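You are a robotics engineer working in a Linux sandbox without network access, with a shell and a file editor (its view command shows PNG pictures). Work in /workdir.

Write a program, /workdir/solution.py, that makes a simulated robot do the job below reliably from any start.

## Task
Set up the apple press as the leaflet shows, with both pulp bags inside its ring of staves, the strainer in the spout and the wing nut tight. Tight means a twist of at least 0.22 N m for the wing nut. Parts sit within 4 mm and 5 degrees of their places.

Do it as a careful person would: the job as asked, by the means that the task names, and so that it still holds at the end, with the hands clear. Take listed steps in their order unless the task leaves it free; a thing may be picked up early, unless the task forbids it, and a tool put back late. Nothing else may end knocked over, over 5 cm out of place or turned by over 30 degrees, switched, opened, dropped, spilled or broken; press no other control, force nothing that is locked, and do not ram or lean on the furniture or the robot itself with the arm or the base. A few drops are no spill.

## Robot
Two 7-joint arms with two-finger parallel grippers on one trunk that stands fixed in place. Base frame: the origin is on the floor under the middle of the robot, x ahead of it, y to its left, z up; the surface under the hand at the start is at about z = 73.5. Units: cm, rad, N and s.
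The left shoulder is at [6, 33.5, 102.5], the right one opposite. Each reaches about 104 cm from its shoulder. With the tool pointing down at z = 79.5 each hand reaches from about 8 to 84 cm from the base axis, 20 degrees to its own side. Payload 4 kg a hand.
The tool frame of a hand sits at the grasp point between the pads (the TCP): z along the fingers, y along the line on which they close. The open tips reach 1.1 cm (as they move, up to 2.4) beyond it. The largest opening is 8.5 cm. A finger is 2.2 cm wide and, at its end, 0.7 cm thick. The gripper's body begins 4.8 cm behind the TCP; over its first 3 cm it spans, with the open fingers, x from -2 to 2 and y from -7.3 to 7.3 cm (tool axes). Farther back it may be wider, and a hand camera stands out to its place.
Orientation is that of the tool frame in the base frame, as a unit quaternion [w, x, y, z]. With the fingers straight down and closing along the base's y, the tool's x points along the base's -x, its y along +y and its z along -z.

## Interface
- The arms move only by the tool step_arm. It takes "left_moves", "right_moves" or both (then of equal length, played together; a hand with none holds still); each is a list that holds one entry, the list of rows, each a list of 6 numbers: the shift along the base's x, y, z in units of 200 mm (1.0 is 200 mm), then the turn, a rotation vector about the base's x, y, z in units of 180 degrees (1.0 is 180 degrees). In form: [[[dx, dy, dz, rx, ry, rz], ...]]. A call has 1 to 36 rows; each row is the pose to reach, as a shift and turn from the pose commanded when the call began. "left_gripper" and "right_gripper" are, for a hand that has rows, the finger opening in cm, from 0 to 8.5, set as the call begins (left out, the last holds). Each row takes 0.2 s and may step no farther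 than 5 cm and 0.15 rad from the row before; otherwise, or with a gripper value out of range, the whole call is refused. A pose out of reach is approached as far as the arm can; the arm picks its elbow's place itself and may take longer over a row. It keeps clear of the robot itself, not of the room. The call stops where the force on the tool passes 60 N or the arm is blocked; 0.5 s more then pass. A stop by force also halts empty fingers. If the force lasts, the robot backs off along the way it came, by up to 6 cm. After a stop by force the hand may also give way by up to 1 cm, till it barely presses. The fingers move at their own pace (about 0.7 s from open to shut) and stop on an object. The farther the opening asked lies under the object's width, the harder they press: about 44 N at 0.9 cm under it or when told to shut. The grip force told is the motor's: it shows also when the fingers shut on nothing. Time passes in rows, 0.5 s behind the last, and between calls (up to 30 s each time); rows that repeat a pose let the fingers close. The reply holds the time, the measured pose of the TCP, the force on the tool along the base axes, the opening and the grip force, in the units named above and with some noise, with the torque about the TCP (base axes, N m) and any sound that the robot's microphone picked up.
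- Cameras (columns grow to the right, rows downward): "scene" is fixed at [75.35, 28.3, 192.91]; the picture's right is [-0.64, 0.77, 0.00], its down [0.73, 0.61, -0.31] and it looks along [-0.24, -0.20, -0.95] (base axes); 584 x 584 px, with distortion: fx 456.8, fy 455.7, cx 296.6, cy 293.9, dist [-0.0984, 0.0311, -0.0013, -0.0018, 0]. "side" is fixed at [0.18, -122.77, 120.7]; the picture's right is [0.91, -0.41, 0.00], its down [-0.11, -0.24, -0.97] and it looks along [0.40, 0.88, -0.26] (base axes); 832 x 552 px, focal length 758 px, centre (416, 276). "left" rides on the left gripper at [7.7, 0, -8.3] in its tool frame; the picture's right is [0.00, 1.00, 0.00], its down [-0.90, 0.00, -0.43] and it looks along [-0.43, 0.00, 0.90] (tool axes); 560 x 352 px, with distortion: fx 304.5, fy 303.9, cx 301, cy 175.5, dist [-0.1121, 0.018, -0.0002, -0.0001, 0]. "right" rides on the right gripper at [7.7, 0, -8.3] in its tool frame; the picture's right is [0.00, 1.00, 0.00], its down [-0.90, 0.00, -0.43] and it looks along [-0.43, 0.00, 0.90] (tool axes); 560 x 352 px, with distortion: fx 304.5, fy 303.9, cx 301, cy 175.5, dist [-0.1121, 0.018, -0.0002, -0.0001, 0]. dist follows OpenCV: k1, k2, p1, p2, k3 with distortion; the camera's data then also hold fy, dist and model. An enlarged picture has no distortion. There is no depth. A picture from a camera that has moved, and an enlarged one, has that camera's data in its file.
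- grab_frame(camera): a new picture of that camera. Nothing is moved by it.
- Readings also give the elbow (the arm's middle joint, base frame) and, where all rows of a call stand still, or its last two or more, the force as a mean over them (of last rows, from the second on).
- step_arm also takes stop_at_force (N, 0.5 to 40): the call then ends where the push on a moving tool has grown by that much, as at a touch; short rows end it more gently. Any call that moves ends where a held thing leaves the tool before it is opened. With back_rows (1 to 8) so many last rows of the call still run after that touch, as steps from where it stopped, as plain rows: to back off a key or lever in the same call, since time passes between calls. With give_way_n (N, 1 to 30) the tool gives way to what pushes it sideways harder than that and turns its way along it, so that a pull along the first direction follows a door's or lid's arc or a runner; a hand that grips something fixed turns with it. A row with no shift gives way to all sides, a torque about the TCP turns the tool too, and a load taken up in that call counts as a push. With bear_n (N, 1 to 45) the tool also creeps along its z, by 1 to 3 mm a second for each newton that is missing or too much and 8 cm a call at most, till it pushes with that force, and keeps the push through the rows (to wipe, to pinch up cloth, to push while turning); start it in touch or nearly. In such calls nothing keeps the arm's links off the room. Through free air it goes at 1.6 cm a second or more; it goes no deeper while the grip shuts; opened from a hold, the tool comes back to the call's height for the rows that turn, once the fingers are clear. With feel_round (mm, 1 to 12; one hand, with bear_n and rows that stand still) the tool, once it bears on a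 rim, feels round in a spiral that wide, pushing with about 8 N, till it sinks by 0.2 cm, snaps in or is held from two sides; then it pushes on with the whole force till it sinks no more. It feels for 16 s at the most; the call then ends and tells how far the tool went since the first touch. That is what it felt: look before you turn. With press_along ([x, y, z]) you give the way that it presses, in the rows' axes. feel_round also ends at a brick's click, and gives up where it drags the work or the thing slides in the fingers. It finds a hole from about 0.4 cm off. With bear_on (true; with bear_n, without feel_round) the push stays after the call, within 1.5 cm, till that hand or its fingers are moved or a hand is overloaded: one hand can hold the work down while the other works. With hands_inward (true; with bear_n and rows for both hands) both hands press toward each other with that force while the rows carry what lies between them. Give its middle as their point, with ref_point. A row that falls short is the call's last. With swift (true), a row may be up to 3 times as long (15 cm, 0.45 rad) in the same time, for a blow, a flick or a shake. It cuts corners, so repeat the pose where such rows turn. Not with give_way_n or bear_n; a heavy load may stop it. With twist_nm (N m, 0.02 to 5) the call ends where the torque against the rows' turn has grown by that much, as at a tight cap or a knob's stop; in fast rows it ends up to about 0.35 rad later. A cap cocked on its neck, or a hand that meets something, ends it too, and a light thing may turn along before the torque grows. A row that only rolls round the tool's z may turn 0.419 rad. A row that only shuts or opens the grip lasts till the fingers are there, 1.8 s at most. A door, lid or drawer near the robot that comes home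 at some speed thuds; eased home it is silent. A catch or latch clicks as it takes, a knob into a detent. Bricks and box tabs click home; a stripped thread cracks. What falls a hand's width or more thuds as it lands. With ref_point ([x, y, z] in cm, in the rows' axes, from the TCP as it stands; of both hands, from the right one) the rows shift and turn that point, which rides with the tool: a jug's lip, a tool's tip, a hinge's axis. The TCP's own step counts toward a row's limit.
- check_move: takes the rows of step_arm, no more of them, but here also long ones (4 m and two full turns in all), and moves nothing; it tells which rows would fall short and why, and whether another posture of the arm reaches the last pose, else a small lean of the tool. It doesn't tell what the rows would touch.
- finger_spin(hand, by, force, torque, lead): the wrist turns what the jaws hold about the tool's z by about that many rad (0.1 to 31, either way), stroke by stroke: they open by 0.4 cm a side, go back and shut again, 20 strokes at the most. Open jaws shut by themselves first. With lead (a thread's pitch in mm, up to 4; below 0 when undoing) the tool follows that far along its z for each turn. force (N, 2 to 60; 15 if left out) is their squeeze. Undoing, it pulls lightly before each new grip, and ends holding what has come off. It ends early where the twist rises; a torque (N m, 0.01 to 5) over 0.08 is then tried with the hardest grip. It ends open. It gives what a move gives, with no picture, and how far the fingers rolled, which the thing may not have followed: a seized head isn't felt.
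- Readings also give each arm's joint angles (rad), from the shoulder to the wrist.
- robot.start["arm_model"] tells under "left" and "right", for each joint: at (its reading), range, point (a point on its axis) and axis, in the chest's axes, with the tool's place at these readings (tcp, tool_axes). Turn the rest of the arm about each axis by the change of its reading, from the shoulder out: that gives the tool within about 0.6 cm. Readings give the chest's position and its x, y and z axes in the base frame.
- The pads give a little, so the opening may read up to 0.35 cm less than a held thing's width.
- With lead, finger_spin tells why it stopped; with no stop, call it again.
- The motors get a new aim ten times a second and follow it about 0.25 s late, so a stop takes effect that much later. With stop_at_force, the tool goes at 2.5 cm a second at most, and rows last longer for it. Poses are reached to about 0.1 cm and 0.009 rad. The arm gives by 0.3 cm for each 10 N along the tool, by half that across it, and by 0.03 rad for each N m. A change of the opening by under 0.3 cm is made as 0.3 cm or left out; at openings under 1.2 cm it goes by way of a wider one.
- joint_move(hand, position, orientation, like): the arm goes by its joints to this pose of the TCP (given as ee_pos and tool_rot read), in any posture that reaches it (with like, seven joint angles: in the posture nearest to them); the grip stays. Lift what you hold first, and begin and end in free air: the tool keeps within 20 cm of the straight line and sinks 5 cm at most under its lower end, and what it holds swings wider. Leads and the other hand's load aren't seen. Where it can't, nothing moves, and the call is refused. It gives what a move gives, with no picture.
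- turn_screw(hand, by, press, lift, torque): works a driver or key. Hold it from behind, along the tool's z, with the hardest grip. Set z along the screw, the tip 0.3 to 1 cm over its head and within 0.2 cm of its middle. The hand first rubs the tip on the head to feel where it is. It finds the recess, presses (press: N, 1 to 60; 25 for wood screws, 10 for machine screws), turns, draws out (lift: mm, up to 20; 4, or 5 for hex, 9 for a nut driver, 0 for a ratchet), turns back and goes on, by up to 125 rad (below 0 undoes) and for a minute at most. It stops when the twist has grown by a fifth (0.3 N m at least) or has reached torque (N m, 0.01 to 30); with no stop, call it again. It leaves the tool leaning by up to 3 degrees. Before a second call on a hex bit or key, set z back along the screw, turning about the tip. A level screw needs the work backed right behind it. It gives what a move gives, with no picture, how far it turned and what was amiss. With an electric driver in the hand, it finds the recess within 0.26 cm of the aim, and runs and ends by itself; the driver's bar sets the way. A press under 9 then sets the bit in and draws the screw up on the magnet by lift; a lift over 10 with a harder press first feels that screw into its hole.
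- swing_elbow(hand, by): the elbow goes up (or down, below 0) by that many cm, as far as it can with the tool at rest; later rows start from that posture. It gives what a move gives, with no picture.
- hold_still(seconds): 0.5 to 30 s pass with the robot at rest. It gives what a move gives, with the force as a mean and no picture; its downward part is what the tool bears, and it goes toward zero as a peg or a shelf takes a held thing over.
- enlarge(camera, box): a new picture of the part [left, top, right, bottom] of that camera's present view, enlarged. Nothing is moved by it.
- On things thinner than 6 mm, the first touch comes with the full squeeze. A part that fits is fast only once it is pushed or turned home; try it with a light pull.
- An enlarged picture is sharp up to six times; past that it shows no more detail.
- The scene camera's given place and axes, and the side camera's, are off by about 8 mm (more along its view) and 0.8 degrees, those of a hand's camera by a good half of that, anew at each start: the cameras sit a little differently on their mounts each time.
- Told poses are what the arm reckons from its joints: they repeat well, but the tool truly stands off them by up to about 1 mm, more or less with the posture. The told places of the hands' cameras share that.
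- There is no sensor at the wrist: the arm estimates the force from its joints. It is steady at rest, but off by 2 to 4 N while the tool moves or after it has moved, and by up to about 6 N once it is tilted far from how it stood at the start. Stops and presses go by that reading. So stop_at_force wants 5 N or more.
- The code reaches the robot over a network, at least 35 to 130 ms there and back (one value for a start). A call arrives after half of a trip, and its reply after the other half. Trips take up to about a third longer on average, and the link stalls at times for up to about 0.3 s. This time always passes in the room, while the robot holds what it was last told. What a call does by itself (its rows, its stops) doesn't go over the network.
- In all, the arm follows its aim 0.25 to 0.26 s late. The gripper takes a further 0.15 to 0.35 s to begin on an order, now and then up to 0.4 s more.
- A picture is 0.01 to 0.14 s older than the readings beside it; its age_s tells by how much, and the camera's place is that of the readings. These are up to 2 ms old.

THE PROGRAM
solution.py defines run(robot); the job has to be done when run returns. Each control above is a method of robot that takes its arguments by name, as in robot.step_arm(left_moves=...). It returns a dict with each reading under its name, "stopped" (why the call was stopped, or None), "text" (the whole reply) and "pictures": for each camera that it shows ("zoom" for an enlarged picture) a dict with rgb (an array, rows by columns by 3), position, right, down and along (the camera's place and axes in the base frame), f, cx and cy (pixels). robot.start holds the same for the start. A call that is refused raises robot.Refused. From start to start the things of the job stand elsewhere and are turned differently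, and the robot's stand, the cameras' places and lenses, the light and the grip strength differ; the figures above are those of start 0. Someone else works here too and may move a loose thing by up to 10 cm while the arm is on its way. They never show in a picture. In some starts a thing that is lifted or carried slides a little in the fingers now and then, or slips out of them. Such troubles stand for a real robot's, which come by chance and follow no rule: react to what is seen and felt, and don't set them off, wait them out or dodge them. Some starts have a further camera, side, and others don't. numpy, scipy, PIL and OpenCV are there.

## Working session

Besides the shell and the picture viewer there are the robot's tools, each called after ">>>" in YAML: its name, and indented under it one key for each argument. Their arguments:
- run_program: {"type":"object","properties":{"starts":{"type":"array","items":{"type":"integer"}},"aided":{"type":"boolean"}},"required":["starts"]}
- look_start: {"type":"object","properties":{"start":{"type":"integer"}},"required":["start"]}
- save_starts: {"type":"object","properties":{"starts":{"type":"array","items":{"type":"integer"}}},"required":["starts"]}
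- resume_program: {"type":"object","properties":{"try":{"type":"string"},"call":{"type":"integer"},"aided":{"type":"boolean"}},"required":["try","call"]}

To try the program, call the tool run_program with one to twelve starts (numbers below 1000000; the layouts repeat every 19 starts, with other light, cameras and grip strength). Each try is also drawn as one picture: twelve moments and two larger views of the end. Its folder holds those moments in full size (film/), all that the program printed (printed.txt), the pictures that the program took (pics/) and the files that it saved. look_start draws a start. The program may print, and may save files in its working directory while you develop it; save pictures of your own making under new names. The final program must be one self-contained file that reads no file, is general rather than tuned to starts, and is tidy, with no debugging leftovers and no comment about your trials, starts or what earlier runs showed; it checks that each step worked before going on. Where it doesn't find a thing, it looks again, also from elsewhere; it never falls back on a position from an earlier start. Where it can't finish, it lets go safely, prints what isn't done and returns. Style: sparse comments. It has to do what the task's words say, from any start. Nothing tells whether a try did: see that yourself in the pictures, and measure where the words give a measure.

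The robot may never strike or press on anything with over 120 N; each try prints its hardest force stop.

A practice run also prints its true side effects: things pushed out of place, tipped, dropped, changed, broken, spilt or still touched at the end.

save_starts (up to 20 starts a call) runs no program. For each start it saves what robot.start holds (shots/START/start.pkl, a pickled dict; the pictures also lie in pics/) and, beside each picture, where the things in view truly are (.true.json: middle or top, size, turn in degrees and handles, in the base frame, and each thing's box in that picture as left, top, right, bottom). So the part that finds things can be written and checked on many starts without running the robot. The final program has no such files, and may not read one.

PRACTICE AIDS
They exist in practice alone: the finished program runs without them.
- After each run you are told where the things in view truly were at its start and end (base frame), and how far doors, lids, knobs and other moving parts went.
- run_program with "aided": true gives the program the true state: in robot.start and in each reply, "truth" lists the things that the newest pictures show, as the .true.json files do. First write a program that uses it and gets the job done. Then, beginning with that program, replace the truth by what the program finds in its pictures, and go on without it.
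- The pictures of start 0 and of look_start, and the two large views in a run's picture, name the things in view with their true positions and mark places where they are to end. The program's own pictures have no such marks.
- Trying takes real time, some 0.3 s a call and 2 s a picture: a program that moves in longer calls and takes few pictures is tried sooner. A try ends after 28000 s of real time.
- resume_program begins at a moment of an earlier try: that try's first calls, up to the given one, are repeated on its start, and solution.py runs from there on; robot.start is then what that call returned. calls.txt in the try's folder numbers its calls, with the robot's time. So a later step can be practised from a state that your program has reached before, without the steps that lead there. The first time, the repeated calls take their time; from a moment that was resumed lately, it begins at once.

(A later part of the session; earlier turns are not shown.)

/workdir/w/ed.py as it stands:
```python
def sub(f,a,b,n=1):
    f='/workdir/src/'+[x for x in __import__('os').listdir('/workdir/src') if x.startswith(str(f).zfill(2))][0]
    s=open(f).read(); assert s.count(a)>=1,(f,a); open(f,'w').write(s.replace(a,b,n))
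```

```bash
cd /workdir; cat src/30_vision.py src/35_hunt.py
```

```text
# ---------------------------------------------------------------- vision

FREE = np.eye(6)
ON_TABLE = FREE[[0, 1, 5]]
SPANS = (0.4, 0.3, 0.2, 0.15, 0.1, 0.07)
MID_TABLE = stack((grid((53, 15), (11, 45), 0.5), TABLE))


def ramp(x, low, high):
    return np.clip((x - low) / (high - low), 0, 1)


class View:
    """A hand camera's picture without distortion, and where it was taken from."""

    def __init__(self, picture, tcp, gap, error, margin):
        rgb = np.ascontiguousarray(picture["rgb"])
        self.f, self.centre = picture["f"], np.array([picture["cx"], picture["cy"]])
        if picture.get("dist") is not None:
            K = np.array([[self.f, 0, picture["cx"]], [0, picture.get("fy", self.f), picture["cy"]], [0, 0, 1]])
            straight = K.copy()
            straight[1, 1] = self.f
            rgb = cv2.undistort(rgb, K, np.array(picture["dist"], float), None, straight)
        self.rgb = rgb
        self.img = cv2.GaussianBlur(rgb.astype(np.float32), (0, 0), 0.7)
        u, _, vt = np.linalg.svd(np.array([picture["right"], picture["down"], picture["along"]], float).T)
        self.tool = pose(tcp, u @ vt @ MOUNT[:3, :3].T)
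        self.correct(error)
        self.blocked = np.ones(rgb.shape[:2], np.uint8)
        self.blocked[3:-3, 3:-3] = 0
        self.cover([apply(self.tool, prism(oblong(a + margin, b + margin, x, y), z0, z1 + margin))
                    for _, x, y, a, b, z0, z1 in hand_shape(round(gap, 1)).bulk[:10]])
        self.maps, self.grains = {}, {}

    def correct(self, error):
        T = self.tool @ MOUNT @ error
        self.C, self.R = pos(T), T[:3, :3]

    def project(self, P):
        q = (P - self.C) @ self.R
        return q[..., :2] / np.maximum(q[..., 2:], 0.5) * self.f + self.centre

    def look_up(self, image, P):
        uv = np.rint(self.project(P)).astype(int)
        h, w = image.shape[:2]
        return image[np.clip(uv[..., 1], 0, h - 1), np.clip(uv[..., 0], 0, w - 1)]

    def sees(self, P):
        return self.look_up(self.blocked, P) == 0

    def cover(self, solids, mask=None):
        for solid in solids:
            hull = cv2.convexHull(np.clip(self.project(solid), -9000, 9000).astype(np.int32))
            cv2.fillConvexPoly(self.blocked if mask is None else mask, hull, 1)

    def without(self, things):
        """This picture with those things masked."""
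        view, mask = copy.copy(self), self.blocked.copy()
        self.cover([apply(t.T, skin(block)) for t in things for block in t.shape.bulk], mask)
        view.blocked = cv2.dilate(mask, np.ones((7, 7), np.uint8))
        return view

    def colour(self, name):
        """Colour classes from 0 to 1, judged against the table's grey."""
        if not self.maps:
            logs = np.log(self.img + 6)
            samples = np.vstack([self.look_up(logs, MID_TABLE[self.sees(MID_TABLE)]), *logs[::24, ::24]])
            r, g, b = samples.T
            grey = (r - b < 0.12) & (g - r < 0.25) & (g > np.log(50))
            base = np.median(samples[grey] if grey.sum() > 5 else samples[:, [1, 1, 1]], axis=0)
            r, g, b = (logs - base).transpose(2, 0, 1)
            bright = g / np.clip(np.log(261) - base[1], 0.05, 0.5)
            bleached = ramp(bright, 0.4, 0.9) * (0.15 * ramp(r - b, 0.03, 0.08) + 0.3 * (self.img[..., 1] > 245))
            red = ramp(r - g - 1.5 * np.maximum(g - b, 0), 0.12, 0.3)
            self.maps = dict(warm=ramp(r - b + bleached, 0.1, 0.22), paper=ramp(bright, 0.4, 0.75), dark=-g, red=red,
                             ruddy=cv2.erode(red, np.ones((9, 9), np.uint8)))
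        return self.maps[name]

    def grain(self, blur):
        """Sharp edges as vectors of twice their angle, blurred by so many pixels."""
        if not self.grains:
            sharp = np.log(self.img + 20) - cv2.GaussianBlur(np.log(self.img + 20), (0, 0), 2.0)
            gx, gy = [cv2.Sobel(sharp, cv2.CV_32F, *order, scale=0.125) for order in ((1, 0), (0, 1))]
            xx, yy, xy = (gx * gx).sum(2), (gy * gy).sum(2), (gx * gy).sum(2)
            self.grains[0] = np.dstack([yy - xx, -2 * xy]) / (xx + yy + 6 * np.median(xx + yy) + 1e-5)[..., None]
        blur = round(blur, 1)
        if blur not in self.grains:
            self.grains[blur] = cv2.GaussianBlur(self.grains[0], (0, 0), blur)
        return self.grains[blur]

    def hidden(self, P, things):
        """Which points lie in or behind these things."""
        rays = (self.C - P) / np.linalg.norm(self.C - P, axis=1)[:, None]
        out = np.zeros(len(P), bool)
        for thing in things:
            to_middle = thing.middle - P
            t = (to_middle * rays).sum(1)
            near = ~out & (np.linalg.norm(to_middle - t[:, None] * rays, axis=1) < thing.shape.radius)
            if near.any():
                M, t = inv(thing.T), np.maximum(t[near] - thing.shape.radius, 0.1)
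                start, way = apply(M, P[near]), rays[near] @ M[:3, :3].T
                least = np.inf
                for _ in range(14):
                    d = thing.shape.distance(start + t[:, None] * way)
                    least, t = np.minimum(least, d), t + np.maximum(d, 0.15)
                out[near] = least < 0.02
        return out

    def edges(self, shape, T, things=()):
        """The shape's edges that this picture should show: points, directions and shades."""
        solids = [apply(T, s) for s in shape.solids]
        E = shape.creases if (self.C - apply(T, shape.high)) @ T[:3, 2] > 0 else shape.under
        out = [np.c_[apply(T, E[:, :3]), E[:, 3:6] @ T[:3, :3].T, E[:, 6]]]
        for solid in solids:
            uv = self.project(solid).astype(np.float32)
            hull = cv2.convexHull(uv, returnPoints=False)[:, 0]
            P, D = along(solid[hull], 6.0, measure=uv[hull])
            others = np.zeros_like(self.blocked)
            depth = norm(solid.mean(0) - self.C)
            self.cover([s for s in solids if s is not solid and norm(s.mean(0) - self.C) < depth + 0.5], others)
            out.append(np.c_[P, D, np.zeros(len(P))][self.look_up(others, P) == 0])
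        E = np.vstack(out)
        E = E[self.sees(E[:, :3])]
        return E[~self.hidden(E[:, :3], things)]

    def headings(self, P, Q):
        """The picture's directions from points P to Q."""
        d = self.project(Q) - self.project(P)
        return d / (np.linalg.norm(d, axis=-1, keepdims=True) + 1e-9)

    def backing(self, grain, P, d):
        """How strongly the picture shows an edge along d at P."""
        g = self.look_up(grain, P)
        return self.sees(P) * (g[..., 0] * (d[..., 0] ** 2 - d[..., 1] ** 2) + g[..., 1] * 2 * d[..., 0] * d[..., 1])

    def support(self, shape, T, things=()):
        """The share of the shape's edges that the picture shows, in the direction where it is least."""
        E = self.edges(shape, T, things)
        P, d = E[:, :3], self.headings(E[:, :3], E[:, :3] + 0.01 * E[:, 3:6])
        shown = self.backing(self.grain(max(1.2, 0.035 * self.f / norm(pos(T) - self.C))), P, d) > 0.12
        if shape.colour in ("warm", "dark"):
            shown &= self.look_up(self.colour("ruddy"), P) < 0.5  # an edge with red on both sides is the pan's own
        return np.linalg.eigvals(np.linalg.solve(d.T @ d + 0.5 * np.eye(2), d[shown].T @ d[shown])).real.min()

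    def match(self, E, span):
        """For each edge point: the way across it, and how far that way the picture's edge lies."""
        P, D = E[:, :3], E[:, 3:6]
        across = np.cross(D, self.C - P)
        across /= np.linalg.norm(across, axis=1)[:, None] + 1e-9
        pixel = (P - self.C) @ self.R[:, 2] / self.f
        width = max(1.5, span / np.median(pixel))
        k = np.arange(-np.ceil(width) - 1, np.ceil(width) + 1.1, 0.5)
        profile = 0
        for j in (-1, 0, 1):
            Q = P[:, None] + pixel[:, None, None] * (across[:, None] * k[:, None] + j * D[:, None])
            uv = self.project(Q).astype(np.float32)
            profile = profile + cv2.remap(self.img, uv, None, cv2.INTER_LINEAR, borderMode=cv2.BORDER_REPLICATE) / 3
        slope = profile[:, 2:] - profile[:, :-2]
        k = k[1:-1]
        strength = np.linalg.norm(slope, axis=2) * (E[:, 6:] * slope.sum(2) <= 0)
        mid = strength[:, 1:-1]
        merit = np.sqrt(mid) * (mid >= strength[:, 2:]) * (mid > strength[:, :-2]) * np.exp(-0.5 * (k[1:-1] / width) ** 2)
        i, j = np.arange(len(P)), merit.argmax(1) + 1
        a, b, c = strength[i, j - 1], strength[i, j], strength[i, j + 1]
        offset = (k[j] + 0.25 * (a - c) / np.minimum(a - 2 * b + c, -1e-6)) * pixel
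        return across, offset, (merit.max(1) > 0) & (b > 5)


def fit(views, shape, T, things=(), spans=SPANS, freedom=None, about=None, start=0.0, arm=None):
    """Moves T along the twists in freedom till the shape's edges lie on the pictures' edges.

    The size of a twist tells how likely that move is. With arm, that hand's camera error is fitted too."""
    if freedom is None:
        freedom = ON_TABLE if shape.period or abs(T[2, 2]) < 0.999 else ON_TABLE[:2]
    pivot = apply(T, shape.middle) if about is None else about
    n = len(freedom)
    total = np.zeros(n) + start
    for span in spans:
        twist, rows, offsets = total @ freedom, [], []
        for view in views:
            E = view.edges(shape, twisted(T, twist, pivot), things)
            if not len(E):
                continue
            m, offset, found = view.match(E, span)
            J = np.c_[m, np.cross(E[:, :3] - pivot - twist[:3], m)] @ freedom.T
            if arm:
                J = np.c_[J, -m @ view.R, -np.cross(E[:, :3] - view.C, m) @ view.R]
            rows.append(J[found])
            offsets.append(offset[found])
        if sum(map(len, rows)) < 12:
            break
        J, e = np.vstack(rows), np.concatenate(offsets)
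        x = np.zeros(J.shape[1])
        for _ in range(8):
            w = 1 / (1 + ((e - J @ x) / (0.35 * span)) ** 2) ** 2
            x = np.linalg.solve(J.T @ (J * w[:, None]) + 0.02 * np.eye(len(x)), J.T @ (w * e) - 0.02 * np.r_[total, 0 * x[n:]])
        total += x[:n]
        if arm:
            arm.cam_error = arm.cam_error @ pose(x[n:-3], rot_v(x[-3:]))
            for view in views:
                view.correct(arm.cam_error)
    return twisted(T, total @ freedom, pivot)


def best_of(views, shape, T, poses, things, step):
    """Of poses near T, about step apart, the index of the one whose edges the pictures support most."""
    moves, scores = np.array(poses) @ inv(T), np.zeros(len(poses))
    for view in views:
        E = view.edges(shape, T, things)
        grain = view.grain(max(0.8, 0.5 * step * view.f / norm(pos(T) - view.C)))
        for i in range(0, len(moves) if len(E) else 0, 500):
            M = moves[i:i + 500]
            P, Q = [X @ M[:, :3, :3].transpose(0, 2, 1) + M[:, None, :3, 3] for X in (E[:, :3], E[:, :3] + 0.01 * E[:, 3:6])]
            scores[i:i + 500] += view.backing(grain, P, view.headings(P, Q)).sum(1)
    return int(scores.argmax())


def best_shift(views, shape, T, things, half, step):
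    poses = [shifted(T, (x, y, 0)) for x, y in grid((0, 0), half, step)]
    return poses[best_of(views, shape, T, poses, things, step)]


def rough_calibration(views, T):
    """The pan's pose and the camera's error that roughly explain where each picture shows the pan."""
    poses = [shifted(T, (x, y, 0)) @ flat(yaw=a) for x, y in grid((0, 0), 3.0, 0.2) for a in rad([-6, -3, 0, 3, 6])]
    seen = [poses[best_of([view], PAN, T, poses, (), 0.25)] for view in views]
    rows = [np.r_[m[:2], -np.cross(pos(T) + SOCKET_TOP * UP - view.C, m) @ view.R[:, :2], m @ pos(P - T)]
            for view, P in zip(views, seen) for m in view.R.T[:2]]
    x, y, *turn = np.linalg.lstsq(np.array(rows)[:, :4], np.array(rows)[:, 4], rcond=None)[0]
    return shifted(T, (x, y, 0)) @ flat(yaw=np.median([yaw_of(inv(T) @ P) for P in seen])), pose(R=rot_v((*turn, 0)))


def fit_leaning(views, shape, T, things):
    """The pose near T of a part that may lean on its foot."""
    poses = [turned(T, (*turn, 0), pos(T)) for turn in grid((0, 0), rad(7.7), rad(0.7))]
    T = poses[best_of(views, shape, T, poses, things, 0.14)]
    return fit(views, shape, T, things, freedom=FREE * [0.05, 0.05, 0.02, 0.3, 0.3, 1], about=pos(T))


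def evidence(views, shape, T, things):
    """The support for a pose, leaving out the worst of several pictures; none where a like part is known to be."""
    if any(t.shape is shape and shape.distance(apply(inv(t.T) @ T, shape.middle)) < 0 for t in things):
        return 0.0
    return np.mean(sorted(view.support(shape, T, things) for view in views)[len(views) > 2:])


def template_scores(views, colour, borders, places, yaw, margin):
    """How well the borders part a colour from the surroundings, for each place."""
    R = rot_z(yaw)[:2, :2]
    xy, normal = places[:, None] + borders[:, :2] @ R.T, borders[:, 2:4] @ R.T
    hits, seen = np.zeros(xy.shape[:2]), np.zeros(xy.shape[:2])
    for view in views:
        height = TABLE + np.where(((view.C[:2] - xy) * normal).sum(2) > 0, borders[:, 4], borders[:, 5])
        inner, outer = np.dstack([xy - margin * normal, height]), np.dstack([xy + 1.3 * margin * normal, height])
        valid = view.sees(inner) & view.sees(outer)
        a, b = view.look_up(view.colour(colour), inner), view.look_up(view.colour(colour), outer)
        hits += valid * (ramp(a - b, 0.03, 0.2) if colour == "dark" else a * (1 - b))
        seen += valid
    return (hits / np.maximum(seen, 1)).sum(1) / np.maximum((seen > 0).sum(1), 0.7 * len(borders))


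def search(views, shape, centre, half, things=(), count=3):
    """The best poses on the table for a shape within a window, as (score, pose)."""
    posture = shape.posture
    score_at = functools.partial(template_scores, views, shape.colour, posture.borders)
    places, inside = grid(centre, half, 0.8), np.linalg.norm(posture.borders[:, :2], axis=1).min()
    for thing in things:
        level = TABLE + (FLOOR if thing.shape is PAN else 1)
        places = places[thing.shape.distance(apply(inv(thing.T), np.c_[places, np.full(len(places), level)])) > 0.7 * inside]
    found = []
    for yaw in posture.yaws:
        near = places
        if len(posture.core):
            core = apply(flat(z=TABLE + posture.borders[:, 5].mean(), yaw=yaw), np.c_[posture.core, np.zeros(len(posture.core))])
            core = np.c_[places, np.zeros(len(places))][:, None] + core
            seen = np.array([v.sees(core) for v in views])
            hits = np.array([v.look_up(v.colour(shape.colour), core) for v in views]) * seen
            near = places[hits.sum((0, 2)) > 0.55 * seen.sum((0, 2)) + 0.3]
        if len(near):
            scores = score_at(near, yaw, 0.55)
            found += [(scores[i], near[i], yaw) for i in np.argsort(-scores)[:60]]
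    peaks = []
    for _, xy, yaw in sorted(found, key=lambda f: -f[0]):
        if len(peaks) < count and all(norm(xy - other) > 1.2 * shape.radius for other, _ in peaks):
            peaks.append((xy, yaw))
    out = []
    for xy, yaw in peaks:
        for window, step, turn, margin in ((0.8, 0.27, rad(4), 0.35), (0.24, 0.12, rad(1.5), 0.22)):
            near = grid(xy, window, step)
            tries = yaw + turn * np.arange(-2, 3) if shape.period else np.zeros(1)
            if shape is PAN and margin > 0.3:
                tries = np.arange(0, 2 * PI, turn)
            scores = np.array([score_at(near, a, margin) for a in tries])
            i, j = np.nonzero(scores >= scores.max() - 0.005)
            xy, yaw = near[j].mean(0), tries[i[0]] + wrap(tries[i] - tries[i[0]]).mean()
        out.append((float(score_at(xy[None], yaw, 0.5)[0]), flat(*xy, TABLE, yaw) @ posture.local))
    return sorted(out, key=lambda o: -o[0])


def best_backed(views, shape, found, things):
    """The pose among those found by colour for which colour and edges together speak most."""
    def merit(score, T):
        near = [view for view in views if view.sees(pos(T))]
        return score + max([view.support(shape, fit([view], shape, T, things), things) for view in near] + [0])

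    return max(found, key=lambda f: merit(*f))[1]


def hoop_pose(views, T, things):
    """The hoop near T: first its ring, then its lugs, by their edges alone."""
    T = best_shift(views, HOOP, T, things, 2.1, 0.14)
    poses = [T @ flat(yaw=a) for a in rad(np.arange(0, 180, 0.7))]
    return poses[best_of(views, LUGS, T, poses, (), 0.14)]


def holes_down(views, T, things):
    """The strainer's pose with its foot at the end where the pictures show its holes."""
    ends = []
    for z in (0.95, 2.85):
        x, z = grid((0, z), (0.9, 0.6), 0.1).T
        P = apply(T, np.c_[x, 0 * x, z])
        busy = [np.linalg.norm(v.look_up(v.grain(0.5), P), axis=1)[v.sees(P) & ~v.hidden(P, things)]
                for v in views if abs(unit(v.C - pos(T)) @ T[:3, 1]) > 0.4]
        ends.append(np.concatenate(busy + [np.full(30, 0.2)]).mean())
    return T @ STRAINER.flip if ends[1] > ends[0] else T


# ---------------------------------------------------------------- finding a part that has fallen

@functools.lru_cache(None)
def wires_of(shape):
    """Points on a shape's sharp edges, from its middle: place, direction and the two faces' normals."""
    out = [np.c_[shape.creases[:, :6], np.tile(UP, (len(shape.creases), 2))]]
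    for solid in shape.solids:
        hull = ConvexHull(solid)
        N = hull.equations[:, :3]
        for i, j in itertools.product(range(len(N)), range(3)):
            k = hull.neighbors[i, j]
            if k > i and N[i] @ N[k] < 0.85:
                a, b = solid[np.delete(hull.simplices[i], j)]
                n = int(norm(b - a) / 0.1) + 1
                P = a + np.outer((np.arange(n) + 0.5) / n, b - a)
                out.append(np.c_[P, np.tile(np.r_[unit(b - a), N[i], N[k]], (n, 1))])
    return np.vstack(out) - np.r_[shape.middle, np.zeros(9)]


class Field:
    """The distance from the known things, on a grid over a part of the table."""
    STEP = 0.25

    def __init__(self, centre, half, things):
        self.origin = np.r_[centre[:2] - half, TABLE + 0.1]
        self.d = np.ones((int(2 * half / self.STEP),) * 2 + (84,), np.float32)
        for thing in things:
            corners, vague = apply(thing.T, thing.shape.cloud), 1.0 * (thing.shape in (LEAFLET, JUG))
            low, high = self.index(corners.min(0) - 2), self.index(corners.max(0) + 2) + 1
            part = self.d[tuple(map(slice, low, high))]
            layer = np.indices((1,) + part.shape[1:])[:, 0].transpose(1, 2, 0) + low
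            for i in range(len(part)):
                d = thing.shape.distance(apply(inv(thing.T), self.origin + self.STEP * (layer + [i, 0, 0])))
                part[i] = np.minimum(part[i], np.maximum(d - vague, -0.1) if vague else d)

    def index(self, P):
        return np.clip(np.rint((P - self.origin) / self.STEP).astype(int), 0, np.array(self.d.shape) - 1)

    def at(self, P):
        return self.d[tuple(np.moveaxis(self.index(P), -1, 0))]


def edge_points(views, field, count=1500):
    """Points in free space at which the pictures agree on an edge, and the edges' directions."""
    P = field.origin + field.STEP * np.argwhere(field.d > 0.2)
    strong = [(np.linalg.norm(v.grain(1), axis=2) > 0.2) & (v.blocked == 0) for v in views]
    P = P[sum(v.look_up(s, P).astype(int) for v, s in zip(views, strong)) >= min(3, len(views))]
    scatter = 0
    for v in views:
        g = v.look_up(v.grain(1), P)
        a = 0.5 * np.arctan2(g[:, 1], g[:, 0])
        n = np.cross(np.c_[np.cos(a), np.sin(a)] @ v.R[:, :2].T, P - v.C)
        n *= np.sqrt(np.linalg.norm(g, axis=1) / (n * n).sum(1))[:, None]
        scatter = scatter + n[:, :, None] * n[:, None]
    D = np.linalg.eigh(scatter)[1][:, :, 0]
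    merit = sum(np.minimum(0.5, v.backing(v.grain(1), P + t * D, v.headings(P, P + 0.01 * D)))
                for v in views for t in (-0.6, -0.3, 0, 0.3, 0.6))
    best = spread(P, merit, 1.5, 6)[:count]
    return P[best], D[best]


def spread(P, merit, size, each):
    """The indices of the best points, with only so many in each cube of a size."""
    taken, chosen = collections.Counter(), []
    for i in np.argsort(-merit)[:20000]:
        cube = tuple(P[i] // size)
        taken[cube] += 1
        if taken[cube] <= each:
            chosen.append(i)
    return np.array(chosen, int)


def random_frames(D, rng):
    """Rotations whose x lies along D."""
    Y = np.cross(D, rng.normal(size=D.shape))
    Y /= np.linalg.norm(Y, axis=1)[:, None]
    return np.stack([D, Y, np.cross(D, Y)], axis=2)


def wire_scores(views, field, wires, blur, p, R):
    """How well the pictures back the wires at each pose; a part neither floats nor lies in other things."""
    scores = []
    for i in range(0, len(p), 2000):
        P, D, A, B = [wires[:, k:k + 3] @ R[i:i + 2000].transpose(0, 2, 1) for k in (0, 3, 6, 9)]
        P = P + p[i:i + 2000, None]
        room, height = field.at(P), P[..., 2] - TABLE
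        total = -8 * (np.maximum(0, -0.15 - room) + np.maximum(0, -0.1 - height))
        for v in views:
            facing = np.maximum(((v.C - P) * A).sum(2), ((v.C - P) * B).sum(2)) > 0
            total = total + facing * ((room > 0.1) * v.backing(v.grain(blur), P, v.headings(P, P + 0.01 * D)) - 0.03)
        scores.append(total.mean(1) - 0.2 * np.clip(np.minimum(room, height).min(1) - 0.3, 0, 1))
    return np.concatenate(scores)


def hunt(views, shape, centre, half, things, count=6, tries=120000):
    """Likely poses of a part that may lie any way round: its edges are laid on those seen, then refined."""
    rng, field, W = np.random.default_rng(0), Field(centre, half, things), wires_of(shape)
    seeds, ways = edge_points(views, field)
    if not len(seeds):
        return []
    i, j = rng.integers(len(seeds), size=tries), rng.integers(len(W), size=tries)
    R = random_frames(ways[i] * rng.choice([-1, 1], (tries, 1)), rng) @ random_frames(W[j, 3:6], rng).transpose(0, 2, 1)
    p = seeds[i] - (R @ W[j, :3, None])[..., 0]
    for blur, keep, each, points in ((2.5, 500, 12, 40), (2.5, 160, 6, 90), (1.8, 70, 4, 150), (1.2, 30, 3, 200)):
        score = functools.partial(wire_scores, views, field, W[rng.permutation(len(W))[:points]], blur)
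        s = score(p, R)
        best = spread(p, s, 2.0, each)[:keep]
        p, R, s = p[best], R[best], s[best]
        for _ in range(40):
            step = 0.12 * blur * rng.random((len(p), 1))
            turn = step * rng.normal(size=p.shape) * rng.choice([0.3, 1, 3], step.shape) / shape.radius
            q, S = p + step * rng.normal(size=p.shape), Rotation.from_rotvec(turn).as_matrix() @ R
            t = score(q, S)
            p[t > s], R[t > s], s = q[t > s], S[t > s], np.maximum(s, t)
    return [shape.head_up(pose(p[k] - R[k] @ shape.middle, R[k])) for k in spread(p, s, 0.7, 1)[:count]]


def fit_freely(views, shape, T, things):
    """The better of two fits, with its evidence: in all six ways, and flat on the table."""
    T = fit(views, shape, T, things, SPANS, FREE)
    axis = max(np.vstack([T[:3, :3].T, -T[:3, :3].T]), key=lambda a: a[2])
    level = turned(T, unit(np.cross(axis, UP) + 1e-9) * np.arccos(min(axis[2], 1)), apply(T, shape.middle))
    level = fit(views, shape, raised(level, -shape.foot(level)), things)
    fits = [(evidence(views, shape, P, things) + bonus, P) for P, bonus in ((shape.head_up(T), 0), (shape.head_up(level), 0.03))]
    return max(fits, key=lambda f: f[0])
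```

```bash
cd /workdir/w; cat > /tmp/e.py <<'EOF'
from ed import sub
sub(60,"self.tight, self.done, self.troubles = False, False, (Trouble, robot.Refused)",
"self.tight, self.done = False, False\n        self.troubles = Trouble, robot.Refused, np.linalg.LinAlgError, cv2.error")
sub(60,"    except (Hopeless, *job.troubles) as failure:\n","    except Exception as failure:\n")
EOF
PYTHONPATH=.:$PYTHONPATH python /tmp/e.py; cd ..; ./build.sh w/e11.py; tail -12 src/60_job.py; grep -n "troubles" src/60_job.py
```

```text
        empty = collections.Counter(place.shape.name for place in PLACES[PAN] if not any(place is p for p in seated))
        return ["%d x %s not in place" % (n, name) for name, n in empty.items()] + ["wing nut not tight"] * (not self.tight)


def run(robot):
    job = Job(robot)
    try:
        job.work()
    except Exception as failure:
        print("Stopped:", failure)
    job.withdraw()
    print("Not done: " + "; ".join(job.undone()) if job.undone() else "The press is set up and its wing nut is tight.")
298:        self.troubles = Trouble, robot.Refused, np.linalg.LinAlgError, cv2.error
408:            except self.troubles as trouble:
418:        with contextlib.suppress(*self.troubles):
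422:            with contextlib.suppress(*self.troubles):
429:            with contextlib.suppress(*self.troubles):
```

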